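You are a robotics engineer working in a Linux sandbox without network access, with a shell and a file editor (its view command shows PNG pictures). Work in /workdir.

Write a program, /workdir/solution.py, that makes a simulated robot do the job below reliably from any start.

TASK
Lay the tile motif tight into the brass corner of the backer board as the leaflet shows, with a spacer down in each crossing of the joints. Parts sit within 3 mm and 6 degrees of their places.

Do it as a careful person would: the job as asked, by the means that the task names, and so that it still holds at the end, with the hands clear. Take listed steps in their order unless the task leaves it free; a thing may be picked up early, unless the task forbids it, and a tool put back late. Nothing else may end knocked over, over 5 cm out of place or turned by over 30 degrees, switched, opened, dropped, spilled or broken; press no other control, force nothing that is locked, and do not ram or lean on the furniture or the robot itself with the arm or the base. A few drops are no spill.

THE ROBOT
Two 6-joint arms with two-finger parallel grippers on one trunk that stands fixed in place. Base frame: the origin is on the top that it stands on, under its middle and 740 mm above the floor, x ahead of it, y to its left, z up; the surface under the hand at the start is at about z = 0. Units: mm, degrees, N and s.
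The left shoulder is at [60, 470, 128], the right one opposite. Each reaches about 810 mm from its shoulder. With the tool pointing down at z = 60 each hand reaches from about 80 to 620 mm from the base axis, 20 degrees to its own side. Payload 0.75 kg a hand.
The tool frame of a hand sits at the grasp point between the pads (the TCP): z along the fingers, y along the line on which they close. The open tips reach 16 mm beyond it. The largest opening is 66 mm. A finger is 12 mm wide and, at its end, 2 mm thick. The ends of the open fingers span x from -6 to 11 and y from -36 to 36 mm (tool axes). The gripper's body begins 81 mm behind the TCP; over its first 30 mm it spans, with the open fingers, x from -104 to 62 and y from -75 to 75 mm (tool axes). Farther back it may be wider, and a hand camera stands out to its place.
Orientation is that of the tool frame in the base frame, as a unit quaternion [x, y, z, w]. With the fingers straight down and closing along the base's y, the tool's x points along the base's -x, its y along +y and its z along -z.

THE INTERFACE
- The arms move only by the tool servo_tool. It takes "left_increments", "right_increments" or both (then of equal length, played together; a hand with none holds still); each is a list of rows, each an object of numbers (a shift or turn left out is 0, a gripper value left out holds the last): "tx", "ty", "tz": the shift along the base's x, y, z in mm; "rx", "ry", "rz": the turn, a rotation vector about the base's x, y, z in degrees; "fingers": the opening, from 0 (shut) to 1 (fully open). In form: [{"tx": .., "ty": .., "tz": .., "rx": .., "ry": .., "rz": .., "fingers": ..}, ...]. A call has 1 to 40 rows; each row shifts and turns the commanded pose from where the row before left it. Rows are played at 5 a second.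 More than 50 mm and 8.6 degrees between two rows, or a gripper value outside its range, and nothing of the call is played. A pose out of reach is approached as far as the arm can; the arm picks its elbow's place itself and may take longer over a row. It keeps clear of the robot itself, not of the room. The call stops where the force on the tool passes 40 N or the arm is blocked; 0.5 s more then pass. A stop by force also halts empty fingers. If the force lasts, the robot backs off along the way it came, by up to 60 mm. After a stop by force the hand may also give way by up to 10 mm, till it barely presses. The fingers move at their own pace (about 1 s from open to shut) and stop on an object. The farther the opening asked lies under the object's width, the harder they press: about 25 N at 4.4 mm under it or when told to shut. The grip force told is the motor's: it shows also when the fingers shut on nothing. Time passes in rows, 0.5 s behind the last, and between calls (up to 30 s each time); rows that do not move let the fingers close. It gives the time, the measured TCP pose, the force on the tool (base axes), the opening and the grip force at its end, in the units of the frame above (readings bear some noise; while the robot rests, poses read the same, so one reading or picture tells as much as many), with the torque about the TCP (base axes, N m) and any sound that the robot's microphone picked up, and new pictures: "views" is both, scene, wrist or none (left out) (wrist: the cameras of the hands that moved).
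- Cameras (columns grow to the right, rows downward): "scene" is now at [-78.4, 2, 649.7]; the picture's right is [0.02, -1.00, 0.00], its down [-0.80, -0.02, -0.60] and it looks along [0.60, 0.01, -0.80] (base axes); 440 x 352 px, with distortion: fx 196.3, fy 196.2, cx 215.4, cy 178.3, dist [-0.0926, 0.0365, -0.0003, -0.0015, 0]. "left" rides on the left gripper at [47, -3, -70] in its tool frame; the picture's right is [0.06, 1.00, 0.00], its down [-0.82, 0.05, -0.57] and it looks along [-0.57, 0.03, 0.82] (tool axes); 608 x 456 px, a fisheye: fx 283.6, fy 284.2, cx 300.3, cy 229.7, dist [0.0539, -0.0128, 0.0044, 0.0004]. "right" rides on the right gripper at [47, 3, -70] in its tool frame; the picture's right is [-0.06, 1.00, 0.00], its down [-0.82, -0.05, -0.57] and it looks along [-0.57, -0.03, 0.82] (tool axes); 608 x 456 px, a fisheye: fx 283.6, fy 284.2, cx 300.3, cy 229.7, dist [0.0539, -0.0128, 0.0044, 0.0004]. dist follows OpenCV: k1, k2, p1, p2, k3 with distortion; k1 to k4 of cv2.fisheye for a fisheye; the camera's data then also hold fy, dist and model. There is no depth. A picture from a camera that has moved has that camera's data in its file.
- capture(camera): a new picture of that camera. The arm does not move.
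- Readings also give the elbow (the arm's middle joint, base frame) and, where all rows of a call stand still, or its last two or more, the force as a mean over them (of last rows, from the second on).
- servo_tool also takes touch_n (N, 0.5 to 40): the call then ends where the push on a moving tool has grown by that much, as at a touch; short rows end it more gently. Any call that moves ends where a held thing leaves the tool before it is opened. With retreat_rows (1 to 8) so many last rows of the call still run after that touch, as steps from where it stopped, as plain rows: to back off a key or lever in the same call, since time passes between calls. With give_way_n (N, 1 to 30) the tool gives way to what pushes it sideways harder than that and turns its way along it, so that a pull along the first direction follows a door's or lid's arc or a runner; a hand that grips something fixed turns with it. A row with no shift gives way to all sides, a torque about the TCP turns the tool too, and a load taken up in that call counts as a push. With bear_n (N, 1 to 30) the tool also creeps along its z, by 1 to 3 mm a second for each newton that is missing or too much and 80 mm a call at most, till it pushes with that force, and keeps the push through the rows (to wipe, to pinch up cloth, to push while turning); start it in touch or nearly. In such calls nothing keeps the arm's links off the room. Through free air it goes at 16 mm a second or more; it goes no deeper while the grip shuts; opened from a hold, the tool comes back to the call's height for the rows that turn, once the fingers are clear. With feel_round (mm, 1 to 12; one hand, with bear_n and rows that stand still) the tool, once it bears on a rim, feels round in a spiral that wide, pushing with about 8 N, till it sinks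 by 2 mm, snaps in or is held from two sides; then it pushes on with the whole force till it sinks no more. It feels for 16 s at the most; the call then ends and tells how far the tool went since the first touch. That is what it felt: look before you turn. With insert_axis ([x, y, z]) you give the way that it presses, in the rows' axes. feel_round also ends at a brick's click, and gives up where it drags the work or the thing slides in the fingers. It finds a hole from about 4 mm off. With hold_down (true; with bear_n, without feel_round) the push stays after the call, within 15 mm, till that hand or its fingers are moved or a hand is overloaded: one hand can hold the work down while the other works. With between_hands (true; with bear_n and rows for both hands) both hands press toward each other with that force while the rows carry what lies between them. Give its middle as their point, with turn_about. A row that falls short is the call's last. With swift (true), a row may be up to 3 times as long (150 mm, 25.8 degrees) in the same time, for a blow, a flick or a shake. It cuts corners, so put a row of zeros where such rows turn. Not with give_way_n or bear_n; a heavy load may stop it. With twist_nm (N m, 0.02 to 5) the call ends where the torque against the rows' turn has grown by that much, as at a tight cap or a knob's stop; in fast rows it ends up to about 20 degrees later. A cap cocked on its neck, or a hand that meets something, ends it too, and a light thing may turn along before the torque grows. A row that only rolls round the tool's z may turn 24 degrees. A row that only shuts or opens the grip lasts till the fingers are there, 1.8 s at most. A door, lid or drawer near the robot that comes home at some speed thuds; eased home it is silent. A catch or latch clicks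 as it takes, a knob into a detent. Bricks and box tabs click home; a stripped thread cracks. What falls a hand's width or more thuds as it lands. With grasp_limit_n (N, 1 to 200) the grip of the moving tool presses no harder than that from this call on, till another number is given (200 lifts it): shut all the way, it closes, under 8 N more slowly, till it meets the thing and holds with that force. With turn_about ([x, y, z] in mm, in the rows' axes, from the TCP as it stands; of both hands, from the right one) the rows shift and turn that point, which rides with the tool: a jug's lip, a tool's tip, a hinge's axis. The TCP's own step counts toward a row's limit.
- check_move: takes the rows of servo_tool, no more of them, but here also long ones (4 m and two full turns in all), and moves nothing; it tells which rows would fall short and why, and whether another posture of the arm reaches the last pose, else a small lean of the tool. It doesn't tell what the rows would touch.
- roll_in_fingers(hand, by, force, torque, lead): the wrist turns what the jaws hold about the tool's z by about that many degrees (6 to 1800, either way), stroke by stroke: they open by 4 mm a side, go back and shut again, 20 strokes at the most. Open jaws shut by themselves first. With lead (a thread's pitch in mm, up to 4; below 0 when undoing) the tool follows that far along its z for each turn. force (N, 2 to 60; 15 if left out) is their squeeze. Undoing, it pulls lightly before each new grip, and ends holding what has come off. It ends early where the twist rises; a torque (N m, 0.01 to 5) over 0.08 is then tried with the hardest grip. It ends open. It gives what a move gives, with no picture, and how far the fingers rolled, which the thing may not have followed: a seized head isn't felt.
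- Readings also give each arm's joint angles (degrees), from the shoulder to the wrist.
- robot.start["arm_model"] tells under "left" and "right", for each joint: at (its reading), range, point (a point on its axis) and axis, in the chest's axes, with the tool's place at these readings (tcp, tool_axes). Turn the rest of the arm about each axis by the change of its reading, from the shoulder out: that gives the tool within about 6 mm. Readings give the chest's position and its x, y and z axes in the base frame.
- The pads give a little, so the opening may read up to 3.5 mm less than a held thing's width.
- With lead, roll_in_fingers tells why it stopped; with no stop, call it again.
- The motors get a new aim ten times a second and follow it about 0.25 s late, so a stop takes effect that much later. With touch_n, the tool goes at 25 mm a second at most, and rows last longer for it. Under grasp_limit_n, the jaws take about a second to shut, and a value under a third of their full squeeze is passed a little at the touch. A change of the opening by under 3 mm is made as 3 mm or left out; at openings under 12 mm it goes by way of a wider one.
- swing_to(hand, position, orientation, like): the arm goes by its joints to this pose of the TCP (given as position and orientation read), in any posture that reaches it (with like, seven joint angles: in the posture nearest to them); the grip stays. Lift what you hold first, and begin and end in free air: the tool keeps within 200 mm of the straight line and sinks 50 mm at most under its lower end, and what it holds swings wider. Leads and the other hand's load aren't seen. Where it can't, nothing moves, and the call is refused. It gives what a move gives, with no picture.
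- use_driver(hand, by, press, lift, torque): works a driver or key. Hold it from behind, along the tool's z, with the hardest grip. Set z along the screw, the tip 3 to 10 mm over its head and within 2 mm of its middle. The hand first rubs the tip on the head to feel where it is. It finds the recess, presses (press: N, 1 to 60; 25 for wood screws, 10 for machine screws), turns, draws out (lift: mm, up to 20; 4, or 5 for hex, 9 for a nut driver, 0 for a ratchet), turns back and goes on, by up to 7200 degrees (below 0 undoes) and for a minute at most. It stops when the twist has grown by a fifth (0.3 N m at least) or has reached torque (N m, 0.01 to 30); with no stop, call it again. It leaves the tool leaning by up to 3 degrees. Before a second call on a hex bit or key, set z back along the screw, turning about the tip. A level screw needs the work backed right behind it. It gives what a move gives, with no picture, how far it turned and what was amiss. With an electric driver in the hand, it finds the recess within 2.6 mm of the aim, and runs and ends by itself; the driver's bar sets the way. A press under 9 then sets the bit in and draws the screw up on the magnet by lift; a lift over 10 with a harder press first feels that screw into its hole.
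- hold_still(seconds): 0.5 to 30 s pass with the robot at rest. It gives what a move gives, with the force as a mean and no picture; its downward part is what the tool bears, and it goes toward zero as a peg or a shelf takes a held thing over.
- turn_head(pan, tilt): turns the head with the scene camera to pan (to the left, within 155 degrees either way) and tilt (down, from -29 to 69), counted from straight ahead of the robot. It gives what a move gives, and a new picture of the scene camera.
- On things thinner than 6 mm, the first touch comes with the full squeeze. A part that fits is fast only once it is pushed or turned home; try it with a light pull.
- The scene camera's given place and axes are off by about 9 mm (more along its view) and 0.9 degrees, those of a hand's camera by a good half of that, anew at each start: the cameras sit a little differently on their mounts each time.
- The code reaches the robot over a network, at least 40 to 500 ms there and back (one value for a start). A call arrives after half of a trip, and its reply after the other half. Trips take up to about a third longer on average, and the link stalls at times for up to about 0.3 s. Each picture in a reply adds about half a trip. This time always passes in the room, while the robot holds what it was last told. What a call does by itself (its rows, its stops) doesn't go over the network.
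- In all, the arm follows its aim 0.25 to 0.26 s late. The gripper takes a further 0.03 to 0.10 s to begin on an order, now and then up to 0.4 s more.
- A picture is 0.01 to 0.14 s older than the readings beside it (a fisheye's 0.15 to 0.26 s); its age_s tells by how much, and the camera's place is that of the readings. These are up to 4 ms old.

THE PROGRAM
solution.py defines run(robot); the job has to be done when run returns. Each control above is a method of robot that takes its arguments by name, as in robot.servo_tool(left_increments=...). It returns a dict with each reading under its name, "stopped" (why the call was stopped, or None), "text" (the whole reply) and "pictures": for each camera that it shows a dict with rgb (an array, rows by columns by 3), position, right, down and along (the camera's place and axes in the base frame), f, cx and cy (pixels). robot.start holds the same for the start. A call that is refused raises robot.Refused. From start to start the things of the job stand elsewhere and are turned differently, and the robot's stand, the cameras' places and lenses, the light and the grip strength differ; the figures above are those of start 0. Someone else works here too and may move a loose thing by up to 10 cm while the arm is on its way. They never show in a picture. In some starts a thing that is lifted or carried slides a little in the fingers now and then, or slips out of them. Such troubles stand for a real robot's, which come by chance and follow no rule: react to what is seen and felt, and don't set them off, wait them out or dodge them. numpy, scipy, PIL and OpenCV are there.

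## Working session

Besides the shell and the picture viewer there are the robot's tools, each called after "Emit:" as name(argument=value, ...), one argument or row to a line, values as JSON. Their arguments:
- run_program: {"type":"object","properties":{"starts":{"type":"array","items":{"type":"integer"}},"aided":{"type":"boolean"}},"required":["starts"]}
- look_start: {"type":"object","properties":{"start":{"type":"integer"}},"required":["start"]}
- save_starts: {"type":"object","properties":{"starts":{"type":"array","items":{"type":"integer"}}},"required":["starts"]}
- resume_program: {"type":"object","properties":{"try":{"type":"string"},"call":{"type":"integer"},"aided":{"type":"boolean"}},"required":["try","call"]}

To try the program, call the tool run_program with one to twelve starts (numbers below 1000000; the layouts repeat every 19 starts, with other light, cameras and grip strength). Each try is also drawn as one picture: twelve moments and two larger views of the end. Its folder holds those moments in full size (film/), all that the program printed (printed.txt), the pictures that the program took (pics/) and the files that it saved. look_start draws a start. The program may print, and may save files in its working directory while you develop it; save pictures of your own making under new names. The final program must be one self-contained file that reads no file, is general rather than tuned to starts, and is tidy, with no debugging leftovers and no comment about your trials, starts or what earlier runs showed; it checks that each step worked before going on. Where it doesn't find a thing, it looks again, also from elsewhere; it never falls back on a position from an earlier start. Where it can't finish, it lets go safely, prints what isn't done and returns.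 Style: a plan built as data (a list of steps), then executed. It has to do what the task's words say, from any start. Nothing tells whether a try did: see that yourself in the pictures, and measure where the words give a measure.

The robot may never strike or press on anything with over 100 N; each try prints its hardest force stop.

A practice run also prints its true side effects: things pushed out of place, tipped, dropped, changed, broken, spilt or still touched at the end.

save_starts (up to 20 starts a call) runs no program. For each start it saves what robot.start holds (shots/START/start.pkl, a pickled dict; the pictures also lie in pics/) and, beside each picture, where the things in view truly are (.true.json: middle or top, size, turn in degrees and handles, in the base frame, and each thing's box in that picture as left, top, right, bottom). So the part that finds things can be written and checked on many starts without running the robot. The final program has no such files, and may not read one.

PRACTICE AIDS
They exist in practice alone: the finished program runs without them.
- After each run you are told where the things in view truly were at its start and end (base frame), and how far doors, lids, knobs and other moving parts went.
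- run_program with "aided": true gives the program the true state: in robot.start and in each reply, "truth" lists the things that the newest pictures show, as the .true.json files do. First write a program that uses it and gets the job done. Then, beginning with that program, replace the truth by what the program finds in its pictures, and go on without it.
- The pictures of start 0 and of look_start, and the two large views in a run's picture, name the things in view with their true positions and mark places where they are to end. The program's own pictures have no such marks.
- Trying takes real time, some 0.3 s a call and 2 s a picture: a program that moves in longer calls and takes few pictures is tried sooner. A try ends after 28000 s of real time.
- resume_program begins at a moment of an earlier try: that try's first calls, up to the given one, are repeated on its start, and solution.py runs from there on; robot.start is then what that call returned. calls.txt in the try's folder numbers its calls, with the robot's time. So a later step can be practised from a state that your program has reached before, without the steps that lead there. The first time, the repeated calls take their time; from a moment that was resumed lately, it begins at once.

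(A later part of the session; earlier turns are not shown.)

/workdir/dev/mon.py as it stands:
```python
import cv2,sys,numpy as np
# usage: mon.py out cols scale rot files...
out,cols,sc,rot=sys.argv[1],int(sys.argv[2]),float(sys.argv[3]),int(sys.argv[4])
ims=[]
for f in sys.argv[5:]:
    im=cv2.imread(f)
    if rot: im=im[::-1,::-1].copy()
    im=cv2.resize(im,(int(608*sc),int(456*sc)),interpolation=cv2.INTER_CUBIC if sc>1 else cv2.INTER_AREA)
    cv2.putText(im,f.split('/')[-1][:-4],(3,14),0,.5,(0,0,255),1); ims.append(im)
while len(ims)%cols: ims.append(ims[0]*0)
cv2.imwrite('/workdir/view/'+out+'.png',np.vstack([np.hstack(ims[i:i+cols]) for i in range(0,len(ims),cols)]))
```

View /workdir/view/a.png

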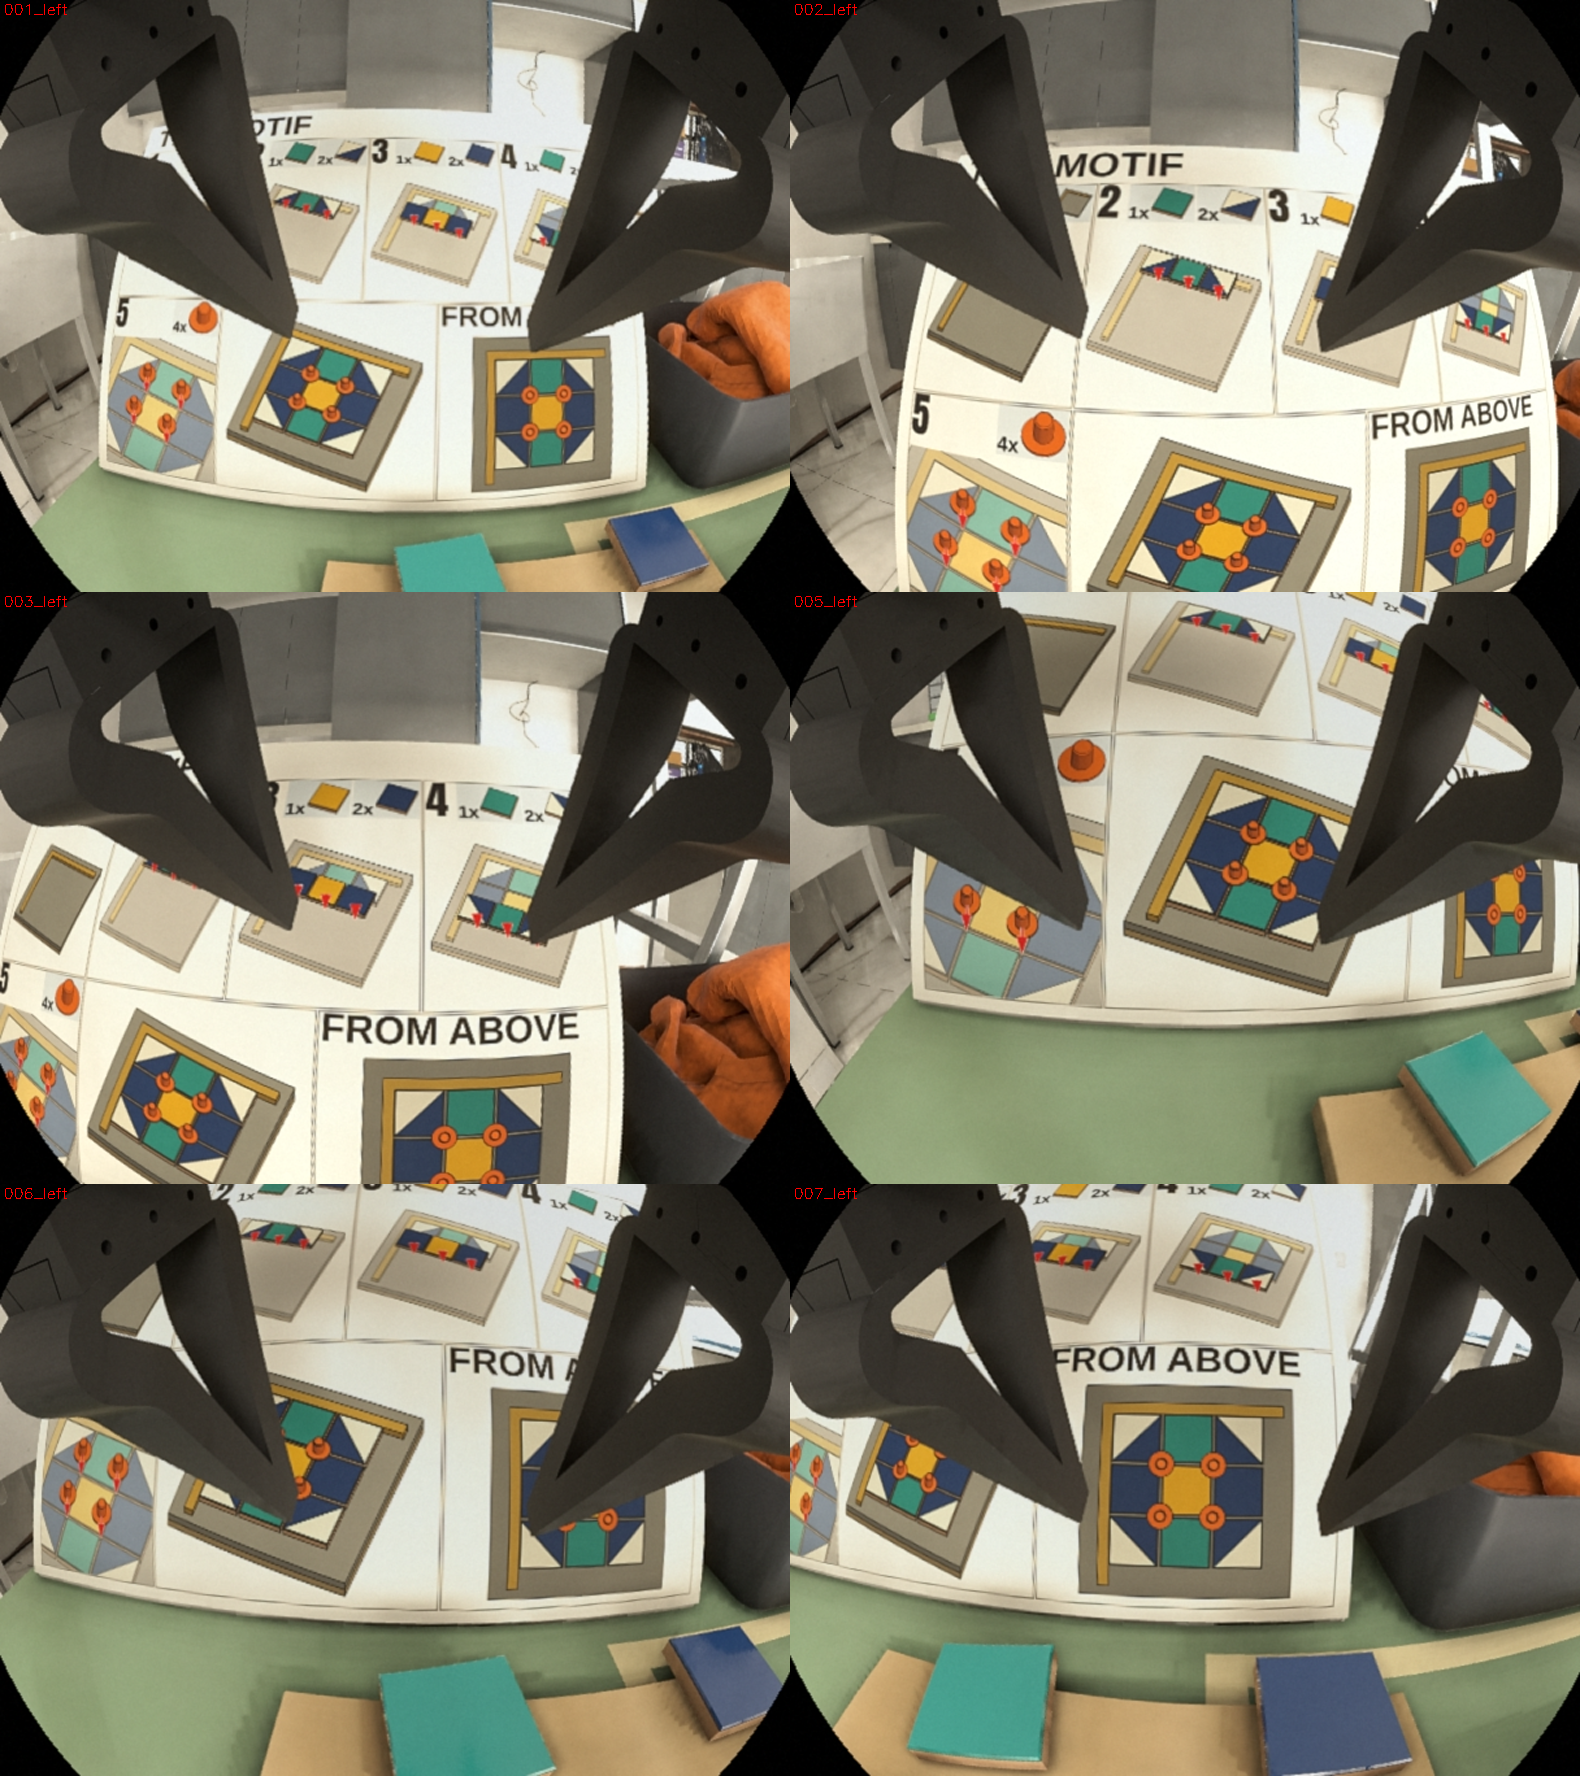

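View /workdir/view/b.png

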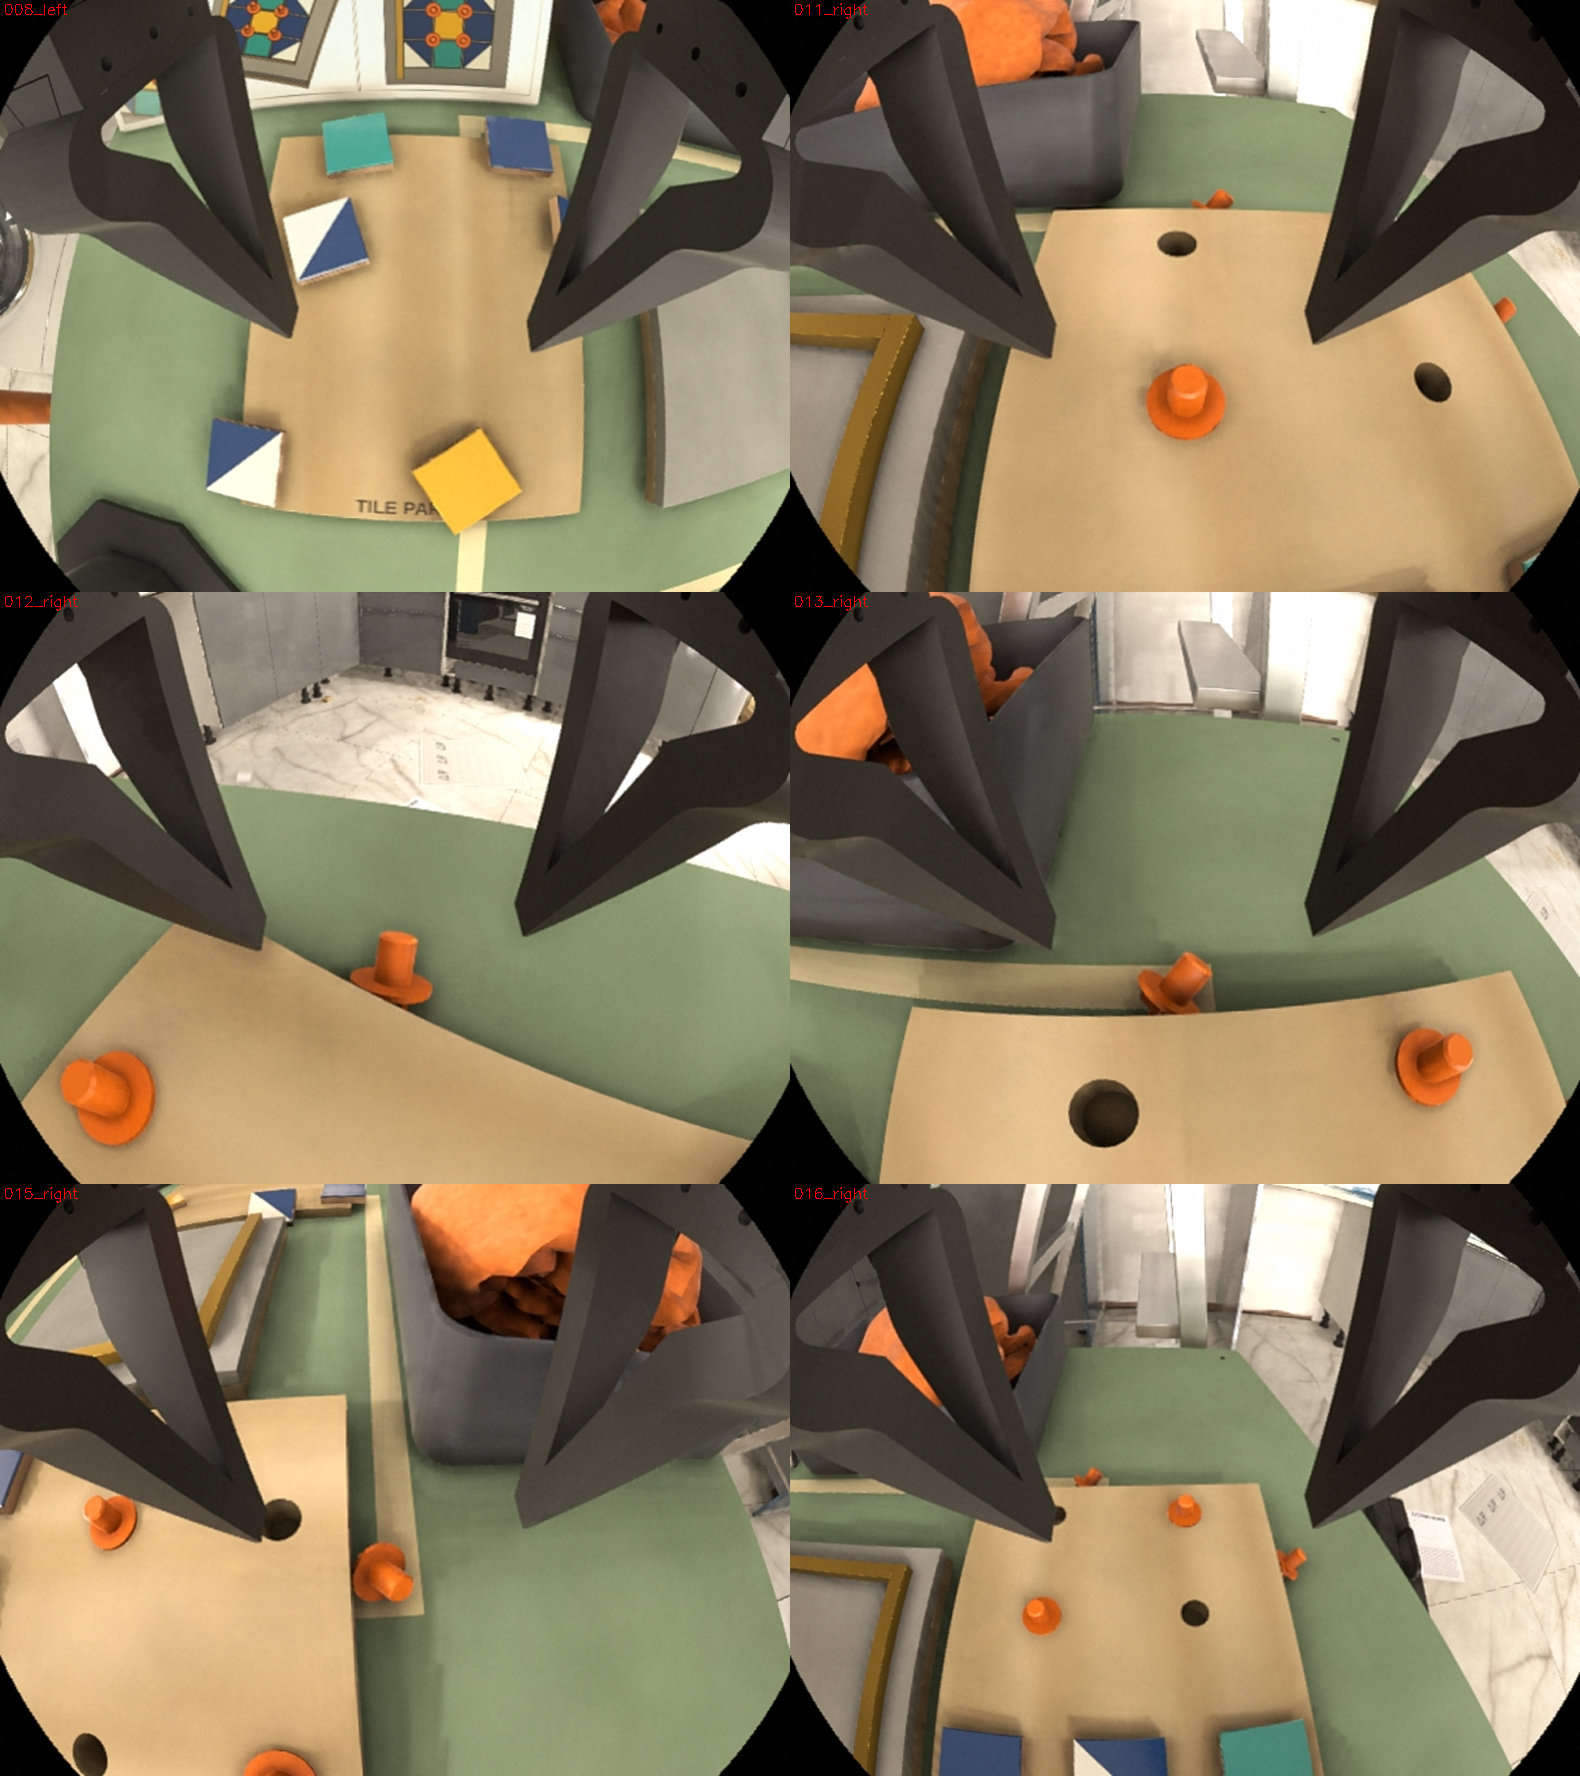

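```bash
cd /workdir; cat > dev/lib0.py <<'E'
import numpy as np, cv2, pickle, json
from scipy.spatial.transform import Rotation as Rot
LOG=[]
def down(yaw=0, pitch=0):
    R0=np.diag([-1.,1,-1])
    return Rot.from_euler('z',yaw,degrees=True).as_matrix()@Rot.from_euler('y',-pitch,degrees=True).as_matrix()@R0
class Arm:
    def __init__(s,robot,side):
        s.r=robot;s.side=side;s.last=robot.start
        s.p=np.array(robot.start[side+'_position'],float); s.R=Rot.from_quat(robot.start[side+'_orientation']).as_matrix()
    def meas(s):
        return np.array(s.last[s.side+'_position'],float),Rot.from_quat(s.last[s.side+'_orientation']).as_matrix()
    def go(s,p=None,R=None,f=None,step=35,astep=8,rest=1,views=None,tag='',**kw):
        p=s.p if p is None else np.array(p,float); R=s.R if R is None else R
        d=p-s.p; w=Rot.from_matrix(R@s.R.T).as_rotvec(degrees=True)
        n=max(1,int(np.ceil(max(np.linalg.norm(d)/step,np.linalg.norm(w)/astep))))
        rows=[dict(tx=d[0]/n,ty=d[1]/n,tz=d[2]/n,rx=w[0]/n,ry=w[1]/n,rz=w[2]/n) for i in range(n)]+[dict(tx=0) for i in range(rest)]
        if f is not None: rows[0]['fingers']=f
        if views: kw['views']=views
        s.last=s.r.servo_tool(**{s.side+'_increments':rows},**kw)
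        s.p=p;s.R=R
        mp,mR=s.meas()
        LOG.append(dict(side=s.side,p=p,R=R,r=s.last,tag=tag))
        print(tag,s.side[0],'t%.1f'%s.last['time_s'],'cmd',p.round(1),'err',(mp-p).round(1),Rot.from_matrix(mR@R.T).as_rotvec(degrees=True).round(1),'F',s.last[s.side+'_wrist_force'],'op',s.last[s.side+'_opening'],s.last['stopped'] or '')
        return s.last
def save(robot):
    pickle.dump(dict(start=robot.start,log=LOG),open('log.pkl','wb'))
E
cat dev/lib0.py > solution.py; cat >> solution.py <<'E'
def run(robot):
    L=Arm(robot,'left');Rr=Arm(robot,'right')
    L.go([250,300,250],down(0,0))
    Rr.go([464,-227,120],down(0,0),views='wrist')
    Rr.go([470,-227,52],down(0,-25),views='wrist')
    Rr.go([464,-227,52],down(-90,0),views='wrist')
    Rr.go([464,-227,52],down(-45,10),views='wrist')
    Rr.go([464,-227,120],down(0,0))
    # finger shapes
    for f in (0.75,0.5,0.2,0):
        Rr.go(f=f,rest=4,views='wrist')
    Rr.go([322,-6,120],down(0,0),f=1,views='wrist')
    Rr.go([322,-6,80],down(0,0),views='wrist')
    for ax in range(3):
        for sg,n in ((1,14),(-1,20),(1,6)):
            for i in range(n):
                d=np.zeros(3);d[ax]=sg*1.0
                Rr.go(Rr.p+d,rest=0,tag='step')
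    Rr.go(rest=10,tag='wait',views='wrist')
    Rr.go([300,-250,200],down(0,0))
    L.go([420,220,150],down(0,30),views='wrist')
    save(robot)
E
```

```text
(no output)
```

Emit:
run_program(
  starts=[5],
  aided=true,
)

```text
start 5: the program ran to its end; ended at 141 s after 135 calls; force stops 0; side effects: none; picture: runs/004_start5/film.png
truly, at the start (base frame, mm): backer board middle [322.0, -6.0, 18.0], turned -87.0 degrees; corner tile middle [392.0, 217.0, 17.0], turned -88.0 degrees; plain tile middle [238.0, 176.0, 17.0], turned 20.0 degrees; corner tile middle [309.0, 343.0, 17.0], turned 66.0 degrees; plain tile middle [321.0, 196.0, 17.0], turned -176.0 degrees; plain tile middle [201.0, 274.0, 15.0], turned -36.0 degrees; plain tile middle [209.0, -223.0, 29.0], turned -79.0 degrees; corner tile middle [396.0, 370.0, 14.0], turned 106.0 degrees; plain tile middle [238.0, -380.0, 29.0], turned -79.0 degrees; corner tile middle [223.0, -302.0, 29.0], turned 11.0 degrees; tile spacer middle [315.0, -234.0, 29.0], turned -79.0 degrees; tile spacer middle [333.0, -332.0, 29.0], turned -79.0 degrees; tile spacer middle [464.0, -227.0, 12.0], turned -15.0 degrees; tile spacer middle [412.0, -317.0, 29.0], turned -79.0 degrees; spacer parts board middle [292.0, -289.0, 12.0], turned -79.0 degrees; tile parts board middle [350.0, 245.0, 6.0], turned -90.0 degrees
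truly, at the end (base frame, mm): backer board middle [322.0, -6.0, 18.0], turned -87.0 degrees; corner tile middle [392.0, 217.0, 17.0], turned -88.0 degrees; plain tile middle [238.0, 176.0, 17.0], turned 20.0 degrees; corner tile middle [309.0, 343.0, 17.0], turned 66.0 degrees; plain tile middle [321.0, 196.0, 17.0], turned -176.0 degrees; plain tile middle [201.0, 274.0, 15.0], turned -36.0 degrees; plain tile middle [209.0, -223.0, 29.0], turned -79.0 degrees; corner tile middle [396.0, 370.0, 14.0], turned 106.0 degrees; plain tile middle [238.0, -380.0, 29.0], turned -79.0 degrees; corner tile middle [223.0, -302.0, 29.0], turned 11.0 degrees; tile spacer middle [315.0, -234.0, 29.0], turned -79.0 degrees; tile spacer middle [333.0, -332.0, 29.0], turned -79.0 degrees; tile spacer middle [464.0, -227.0, 12.0], turned -15.0 degrees; tile spacer middle [412.0, -317.0, 29.0], turned -79.0 degrees; tile parts board middle [350.0, 245.0, 6.0], turned -90.0 degrees; spacer parts board middle [292.0, -289.0, 12.0], turned -79.0 degrees
22.  -6.  89.] err [-1.9 -4.2 -9.3] [-1.1  0.5  0.1] F [1.8, 2.6, 0.1] op 65.9 
step r t114.8 cmd [322.  -6.  88.] err [-1.7 -3.7 -9.3] [-0.9  0.3  0. ] F [3.0, 6.1, 0.8] op 65.9 
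step r t115.7 cmd [322.  -6.  87.] err [-1.7 -3.4 -8.8] [-0.8  0.3  0. ] F [4.5, 6.0, 0.8] op 65.9 
step r t116.5 cmd [322.  -6.  86.] err [-1.4 -3.1 -8. ] [-0.7  0.2  0. ] F [1.9, 4.0, 1.3] op 65.9 
step r t117.4 cmd [322.  -6.  85.] err [-1.4 -3.1 -7.1] [-0.7  0.2  0.1] F [3.0, 3.6, 1.0] op 65.9 
step r t118.3 cmd [322.  -6.  84.] err [-1.2 -2.7 -6.3] [-0.6  0.1  0.1] F [2.2, 4.8, 2.5] op 65.9 
step r t119.2 cmd [322.  -6.  83.] err [-1.5 -3.  -6.8] [-0.6  0.2  0.1] F [1.8, 4.9, 1.5] op 65.9 
step r t120.1 cmd [322.  -6.  82.] err [-1.6 -2.9 -6. ] [-0.6  0.2  0.1] F [2.3, 3.7, 1.7] op 65.9 
step r t121.0 cmd [322.  -6.  81.] err [-1.9 -3.4 -6.8] [-0.7  0.2  0.1] F [3.9, 5.5, 1.9] op 65.9 
step r t122.1 cmd [322.  -6.  80.] err [-2.3 -4.  -8.1] [-0.7  0.2  0.1] F [1.6, 1.5, 0.3] op 65.9 
step r t123.0 cmd [322.  -6.  79.] err [-2.2 -3.7 -7.1] [-0.7  0.2  0.1] F [1.7, 3.8, 1.9] op 65.9 
step r t123.8 cmd [322.  -6.  78.] err [-1.8 -3.4 -6.3] [-0.6  0.1  0.1] F [1.3, 3.2, 1.1] op 65.9 
step r t124.7 cmd [322.  -6.  77.] err [-1.8 -3.4 -5.4] [-0.6  0.1  0.1] F [1.5, 3.7, 2.0] op 65.9 
step r t125.6 cmd [322.  -6.  76.] err [-1.6 -3.  -4.6] [-0.5  0.1  0.1] F [2.0, 3.9, 1.6] op 65.9 
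step r t126.5 cmd [322.  -6.  75.] err [-1.6 -3.4 -4.3] [-0.5  0.1  0.1] F [-0.9, -0.6, 0.3] op 65.9 
step r t127.4 cmd [322.  -6.  74.] err [-1.4 -3.1 -3.4] [-0.5  0.   0.1] F [0.2, 0.2, 0.7] op 65.9 
step r t128.3 cmd [322.  -6.  75.] err [-1.4 -3.1 -4.4] [-0.5  0.   0.1] F [-1.8, -2.1, -0.1] op 65.9 
step r t129.2 cmd [322.  -6.  76.] err [-1.4 -3.  -5.4] [-0.5  0.   0.1] F [-1.7, -4.7, -0.3] op 65.9 
step r t130.1 cmd [322.  -6.  77.] err [-1.5 -3.  -6.3] [-0.5  0.   0.1] F [-4.5, -6.2, -2.0] op 65.9 
step r t131.0 cmd [322.  -6.  78.] err [-1.6 -3.3 -6.9] [-0.5  0.1  0.1] F [-4.0, -5.7, -1.7] op 65.9 
step r t131.9 cmd [322.  -6.  79.] err [-1.9 -3.4 -7.5] [-0.6  0.1  0.1] F [-3.6, -6.3, -1.7] op 65.9 
step r t132.7 cmd [322.  -6.  80.] err [-1.9 -3.3 -8.3] [-0.6  0.1  0.1] F [-3.0, -5.1, -2.4] op 65.9 
wait r t135.6 cmd [322.  -6.  80.] err [-1.9 -2.9 -7.8] [-0.5  0.1  0.1] F [-1.5, -3.0, -2.2] op 65.9 
 r t138.2 cmd [ 300. -250.  200.] err [ 0.6  2.1 -2.9] [-0.3  0.3  0. ] F [3.8, 4.9, 0.2] op 65.9 
 l t140.5 cmd [420. 220. 150.] err [-3.4  4.9  6.3] [-0.5 -0.1 -0.5] F [-3.8, 4.0, -0.3] op 65.9
```

```bash
cd /workdir; ls runs/; ls runs/*start5 runs/*start5/pics | grep -v json
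```

```text
002_start1
003_start0
004_start5
runs/004_start5:
calls.txt
film
film.png
log.pkl
pics
printed.txt
solution.py

runs/004_start5/pics:
000_left.png
000_right.png
000_scene.png
002_right.png
003_right.png
005_right.png
006_right.png
009_right.png
010_right.png
012_right.png
013_right.png
014_right.png
016_right.png
156_right.png
159_left.png
```

```bash
cd /workdir; python3 -c "import mujoco; print(mujoco.__version__)"; P=runs/004_start5/pics; python3 - <<'E'
import cv2,numpy as np
P='/workdir/runs/004_start5/pics/'
ims=[]
for n in ['002','003','005','006']:
    im=cv2.imread(P+n+'_right.png')
    hsv=cv2.cvtColor(im,cv2.COLOR_BGR2HSV)
    m=((hsv[...,0]<14)&(hsv[...,1]>170)&(hsv[...,2]>90)).astype('uint8')
    k,l,st,c=cv2.connectedComponentsWithStats(m)
    i=min((i for i in range(1,k) if st[i,4]>200),key=lambda i:np.hypot(c[i][0]-300,c[i][1]-150))
    x,y=c[i].astype(int)
    cr=cv2.getRectSubPix(im,(100,100),(float(x),float(y)))[::-1,::-1]
    ims.append(cv2.resize(cr,None,fx=4,fy=4,interpolation=cv2.INTER_CUBIC))
cv2.imwrite('/workdir/view/a.png',np.hstack(ims))
E
python3 dev/mon.py b 3 0.85 1 $P/0{09,10,12,13,14,16}_right.png; sed -n 1,95p runs/004_start5/printed.txt | cut -c1-130 | awk '{$1=$1};1' | sed 's/step r //; s/op 65.9//'
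```

```text
3.10.0
l t2.4 cmd [250. 300. 250.] err [2.8 0.7 6.2] [-0.5 -0.2 0.1] F [4.5, -3.5, 2.2] 
r t4.7 cmd [ 464. -227. 120.] err [ 0.5 -1.7 1.7] [0.3 0. 0.2] F [-2.5, -1.2, 1.6] 
r t6.5 cmd [ 470. -227. 52.] err [-2.4 -2. 1. ] [ 0.3 -0.3 -0.3] F [-9.3, -4.5, -0.5] 
r t9.8 cmd [ 464. -227. 52.] err [ -3. -4.5 -13.3] [-1.8 1.6 -0. ] F [7.1, 4.5, -1.6] 
r t12.0 cmd [ 464. -227. 52.] err [ -3.4 -3.8 -14.5] [-1.4 1.2 -0.4] F [6.6, 4.6, -0.6] 
r t14.2 cmd [ 464. -227. 120.] err [ -5.1 -0.5 -16.6] [-0.8 1.5 -0.2] F [-0.2, -0.1, -3.2] 
r t16.1 cmd [ 464. -227. 120.] err [ -4.8 -0.2 -15.6] [-0.7 1.5 -0.2] F [-0.2, -0.5, -3.4] op 50.0
r t18.1 cmd [ 464. -227. 120.] err [ -4.7 -0.3 -14.7] [-0.7 1.4 -0.2] F [1.1, 0.6, -0.6] op 33.1
r t20.1 cmd [ 464. -227. 120.] err [ -4.5 -0.3 -14.2] [-0.6 1.3 -0.2] F [2.7, 2.2, -1.7] op 13.0
r t22.0 cmd [ 464. -227. 120.] err [ -4.4 -0.1 -13.9] [-0.6 1.3 -0.2] F [2.6, 2.1, -1.2] op 0.0
r t24.6 cmd [322. -6. 120.] err [-1.2 -3. -0.4] [ 0.1 -0.1 0. ] F [-4.5, -8.3, -2.2] 
r t26.0 cmd [322. -6. 80.] err [0.8 0.8 3.4] [ 0.5 -0.3 0. ] F [1.1, 1.7, 1.5] 
t27.0 cmd [323. -6. 80.] err [-0.3 0.5 2.5] [ 0.3 -0.2 0. ] F [1.1, 0.9, 4.2] 
t27.9 cmd [324. -6. 80.] err [-1.3 0.6 2.2] [ 0.3 -0.2 0. ] F [0.2, 0.4, 2.0] 
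t28.8 cmd [325. -6. 80.] err [-2.6 0.2 0.6] [ 0.2 -0.2 0. ] F [0.9, 1.1, 2.4] 
t29.6 cmd [326. -6. 80.] err [-2.7 -0.3 0.3] [ 0.2 -0.2 0. ] F [0.8, 1.6, 2.8] 
t30.5 cmd [327. -6. 80.] err [-3.1 -0.7 0.3] [ 0.1 -0.1 0. ] F [1.1, 1.4, 3.4] 
t31.4 cmd [328. -6. 80.] err [-3.8 -1. 0. ] [ 0.1 -0.1 0. ] F [-2.6, -1.2, 0.7] 
t32.3 cmd [329. -6. 80.] err [-4.8 -1.3 -0.9] [ 0. -0.1 0. ] F [-5.1, -7.8, -1.3] 
t33.2 cmd [330. -6. 80.] err [-3.7 -0.9 -0.8] [ 0.1 -0.2 0. ] F [-5.2, -7.5, -1.2] 
t34.2 cmd [331. -6. 80.] err [-3.5 -0.9 -1.7] [ 0.1 -0.1 0. ] F [-5.6, -8.0, -0.5] 
t35.0 cmd [332. -6. 80.] err [-4.2 -1. -1.7] [ 0.1 -0.1 0. ] F [-3.5, -4.5, -0.3] 
t35.9 cmd [333. -6. 80.] err [-4.1 -1.3 -1.6] [ 0.1 -0.2 0. ] F [-5.2, -8.1, -0.5] 
t36.8 cmd [334. -6. 80.] err [-3.3 -1.9 -1.5] [ 0.1 -0.1 0.1] F [-6.1, -8.8, -1.0] 
t37.7 cmd [335. -6. 80.] err [-3.3 -2.5 -1.8] [ 0.1 -0.2 0.1] F [-5.2, -7.9, -1.3] 
t38.6 cmd [336. -6. 80.] err [-3.3 -3.2 -1.1] [ 0. -0.1 0.1] F [-4.4, -8.1, -1.7] 
t39.5 cmd [335. -6. 80.] err [-2.1 -3.1 -1.3] [ 0. -0.1 0.1] F [-2.8, -3.8, 0.2] 
t40.4 cmd [334. -6. 80.] err [-1.1 -3.1 -1.4] [ 0. -0.1 0.1] F [-0.1, -1.5, 1.1] 
t41.2 cmd [333. -6. 80.] err [-0.2 -3.1 -1.6] [ 0. -0.1 0.1] F [-1.2, -2.6, -0.3] 
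t42.1 cmd [332. -6. 80.] err [ 0. -3.7 -2.9] [-0.2 0. 0.1] F [2.3, 3.3, 1.3] 
t43.0 cmd [331. -6. 80.] err [-0.9 -3. -3.6] [-0.3 0.1 0.1] F [2.5, 1.9, 0.9] 
t43.9 cmd [330. -6. 80.] err [ 0. -3.1 -3.8] [-0.3 0.1 0.1] F [1.9, 2.7, 2.3] 
t44.8 cmd [329. -6. 80.] err [-0.2 -3.7 -5.8] [-0.5 0.2 0.1] F [3.3, 4.2, 2.0] 
t45.7 cmd [328. -6. 80.] err [-0.3 -3.3 -5.9] [-0.5 0.2 0. ] F [3.2, 3.9, 1.8] 
t46.5 cmd [327. -6. 80.] err [-0.4 -3.2 -7.1] [-0.6 0.2 0. ] F [3.5, 5.4, 0.6] 
t47.4 cmd [326. -6. 80.] err [ 0.2 -3.8 -8. ] [-0.7 0.3 0. ] F [3.6, 5.4, 1.4] 
t48.3 cmd [325. -6. 80.] err [-0.6 -3.7 -9.6] [-0.9 0.5 0. ] F [3.5, 5.5, 0.7] 
t49.2 cmd [324. -6. 80.] err [ -0.8 -3.8 -10.2] [-1. 0.5 0. ] F [3.9, 5.8, 1.5] 
t50.1 cmd [323. -6. 80.] err [ -0.7 -3.9 -11.3] [-1.1 0.5 0. ] F [3.2, 8.2, 1.3] 
t50.9 cmd [322. -6. 80.] err [ -0.8 -4.5 -12.4] [-1.3 0.6 0. ] F [4.8, 7.6, 1.6] 
t51.8 cmd [321. -6. 80.] err [ -0.8 -3.9 -12.5] [-1.3 0.6 0. ] F [3.0, 7.2, -0.1] 
t52.7 cmd [320. -6. 80.] err [ -1. -4.8 -14. ] [-1.5 0.7 0. ] F [5.2, 8.3, 0.4] 
t53.6 cmd [319. -6. 80.] err [ -1. -4.5 -14.4] [-1.5 0.7 0. ] F [5.5, 8.0, 0.2] 
t54.5 cmd [318. -6. 80.] err [ -1.1 -4.1 -16. ] [-1.5 0.7 0. ] F [4.8, 7.7, 0.3] 
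t55.3 cmd [317. -6. 80.] err [ -1.7 -5.4 -19. ] [-1.8 0.9 0. ] F [6.1, 9.2, 0.5] 
t56.2 cmd [316. -6. 80.] err [ -1.2 -6. -20. ] [-1.8 0.9 0. ] F [5.6, 10.0, 0.2] 
t57.1 cmd [317. -6. 80.] err [ -2.3 -5.9 -19.8] [-1.8 0.9 0.1] F [2.3, 2.8, -2.8] 
t58.0 cmd [318. -6. 80.] err [ -3.3 -5.8 -19.5] [-1.8 0.8 0.1] F [0.3, 0.2, -2.1] 
t58.9 cmd [319. -6. 80.] err [ -4.2 -5.5 -19. ] [-1.7 0.8 0.1] F [-1.5, -0.5, -2.1] 
t59.8 cmd [320. -6. 80.] err [ -4.6 -5. -17.4] [-1.6 0.7 0.1] F [-1.1, -2.4, -3.5] 
t60.7 cmd [321. -6. 80.] err [ -4.8 -3.6 -15.3] [-1.3 0.6 0.1] F [-1.1, -2.9, -1.8] 
t61.5 cmd [322. -6. 80.] err [ -5.4 -2.9 -13.8] [-1.3 0.5 0.1] F [-2.9, -3.1, -2.5] 
t62.4 cmd [322. -5. 80.] err [ -4.4 -3.4 -11.6] [-1. 0.5 0. ] F [-2.4, -4.7, -1.8] 
t63.3 cmd [322. -4. 80.] err [ -3.9 -3.7 -10.4] [-0.8 0.3 0. ] F [-2.6, -4.3, -3.0] 
t64.2 cmd [322. -3. 80.] err [-3.2 -3.3 -7.7] [-0.6 0.2 0. ] F [-3.7, -5.7, -2.3] 
t65.1 cmd [322. -2. 80.] err [-2.9 -3.4 -5.6] [-0.5 0.1 0. ] F [-3.2, -6.7, -2.0] 
t66.0 cmd [322. -1. 80.] err [-2.1 -3.2 -3.2] [-0.2 -0.1 0. ] F [-4.1, -7.4, -1.6] 
t66.9 cmd [322. 0. 80.] err [-1.1 -2.7 -0.2] [ 0.1 -0.2 0. ] F [-5.2, -8.8, -1.5] 
t67.8 cmd [322. 1. 80.] err [-1.2 -3.6 -1.2] [ 0. -0.1 0. ] F [-4.5, -9.1, -1.3] 
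t68.7 cmd [322. 2. 80.] err [-0.7 -3.9 -1.4] [ 0. -0.2 0. ] F [-5.0, -9.5, -1.4] 
t69.5 cmd [322. 3. 80.] err [-0.4 -3.9 -0.7] [ 0. -0.2 0. ] F [-5.0, -8.6, -2.5] 
t70.4 cmd [322. 4. 80.] err [-0.4 -4.7 -0.6] [ 0. -0.2 0.1] F [-5.6, -7.9, -0.7] 
t71.3 cmd [322. 5. 80.] err [-1.2 -4.1 -0.5] [ 0. -0.2 0.1] F [-5.4, -9.1, -1.7] 
t72.2 cmd [322. 6. 80.] err [-0.9 -4. -0.4] [ 0. -0.2 0.1] F [-4.7, -8.7, -1.7] 
t73.1 cmd [322. 7. 80.] err [-1.7 -3.5 -0.3] [ 0. -0.2 0.1] F [-4.2, -9.2, -1.5] 
t74.1 cmd [322. 8. 80.] err [-1.1 -3. 0.5] [ 0.1 -0.2 0.1] F [-5.0, -10.4, -1.6] 
t74.9 cmd [322. 7. 80.] err [-2. -2. -0.2] [ 0. -0.1 0.1] F [2.0, 2.0, 2.0] 
t75.8 cmd [322. 6. 80.] err [-2.4 -1.8 -2.4] [-0.2 -0.1 0.1] F [1.7, 2.9, 1.4] 
t76.7 cmd [322. 5. 80.] err [-2.7 -1.4 -3.9] [-0.3 0. 0.1] F [1.7, 3.7, 2.5] 
t77.6 cmd [322. 4. 80.] err [-3.4 -2.1 -6.7] [-0.7 0.2 0.1] F [2.3, 5.1, 1.8] 
t78.5 cmd [322. 3. 80.] err [-3.8 -2.7 -9.4] [-0.9 0.3 0.1] F [3.0, 6.0, 1.1] 
t79.3 cmd [322. 2. 80.] err [ -4. -2.8 -11.5] [-1.1 0.5 0.1] F [3.9, 6.8, 1.0] 
t80.2 cmd [322. 1. 80.] err [ -4. -2. -12.4] [-1.1 0.5 0.1] F [3.4, 7.5, 0.5] 
t81.1 cmd [322. 0. 80.] err [ -4.7 -2.4 -15.1] [-1.4 0.6 0.1] F [4.5, 7.7, 0.4] 
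t82.0 cmd [322. -1. 80.] err [ -4.7 -1.5 -15.1] [-1.4 0.6 0.1] F [3.9, 6.6, -0.4] 
t82.9 cmd [322. -2. 80.] err [ -4.9 -2.4 -17.4] [-1.7 0.8 0.1] F [5.1, 9.6, 0.7] 
t83.8 cmd [322. -3. 80.] err [ -4.1 -2.4 -18.7] [-1.7 0.8 0.1] F [6.2, 10.3, 0.0] 
t84.7 cmd [322. -4. 80.] err [ -4. -2.6 -20. ] [-1.9 0.9 0.1] F [5.4, 11.2, -0.7] 
t85.6 cmd [322. -5. 80.] err [ -3.8 -2.4 -20.2] [-1.9 0.9 0. ] F [5.6, 10.7, -0.6] 
t86.5 cmd [322. -6. 80.] err [ -3.4 -3.2 -20.3] [-1.9 0.9 0. ] F [6.2, 9.7, -0.1] 
t87.3 cmd [322. -7. 80.] err [ -3.5 -3.4 -20.4] [-1.9 0.9 0. ] F [5.0, 10.3, -0.4] 
t88.2 cmd [322. -8. 80.] err [ -2.9 -4. -20.1] [-1.9 0.9 0. ] F [5.3, 10.1, -0.6] 
t89.1 cmd [322. -9. 80.] err [ -2.9 -3.2 -20. ] [-1.9 0.9 0. ] F [5.2, 9.7, -1.3] 
t90.0 cmd [322. -10. 80.] err [ -3.1 -2.7 -19.9] [-1.9 0.9 0. ] F [5.9, 10.1, -0.1] 
t90.9 cmd [322. -11. 80.] err [ -2.4 -3.3 -20. ] [-1.9 0.9 0. ] F [6.6, 9.6, -0.3] 
t91.8 cmd [322. -12. 80.] err [ -2.8 -3.6 -19.5] [-1.9 0.9 0. ] F [5.0, 9.3, -0.3] 
t92.7 cmd [322. -11. 80.] err [ -2.7 -4.6 -19.1] [-1.8 0.9 0. ] F [1.9, 3.2, -1.7] 
t93.6 cmd [322. -10. 80.] err [ -2.7 -5.4 -18.9] [-1.8 0.8 0. ] F [1.2, 1.9, -2.2] 
t94.5 cmd [322. -9. 80.] err [ -2.2 -5.3 -17.4] [-1.5 0.7 0. ] F [-0.8, -2.2, -2.7] 
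t95.4 cmd [322. -8. 80.] err [ -1.6 -5.3 -16. ] [-1.3 0.6 0. ] F [-0.5, -3.2, -2.7] 
t96.2 cmd [322. -7. 80.] err [ -1. -4.9 -12.9] [-1.1 0.3 0. ] F [-1.8, -3.4, -2.7] 
t97.1 cmd [322. -6. 80.] err [ -1.2 -5.5 -12.6] [-1.1 0.3 0. ] F [-1.5, -3.9, -2.1] 
t98.0 cmd [322. -6. 81.] err [ -1.4 -5.4 -12.5] [-1. 0.5 0. ] F [-1.6, -5.2, -2.7] 
t98.9 cmd [322. -6. 82.] err [ -1.4 -4.9 -12. ] [-1. 0.5 0. ] F [-2.4, -3.4, -1.7] 
t99.8 cmd [322. -6. 83.] err [ -1.6 -5.2 -12.6] [-1.1 0.5 0. ] F [-1.1, -4.9, -3.5] 
```

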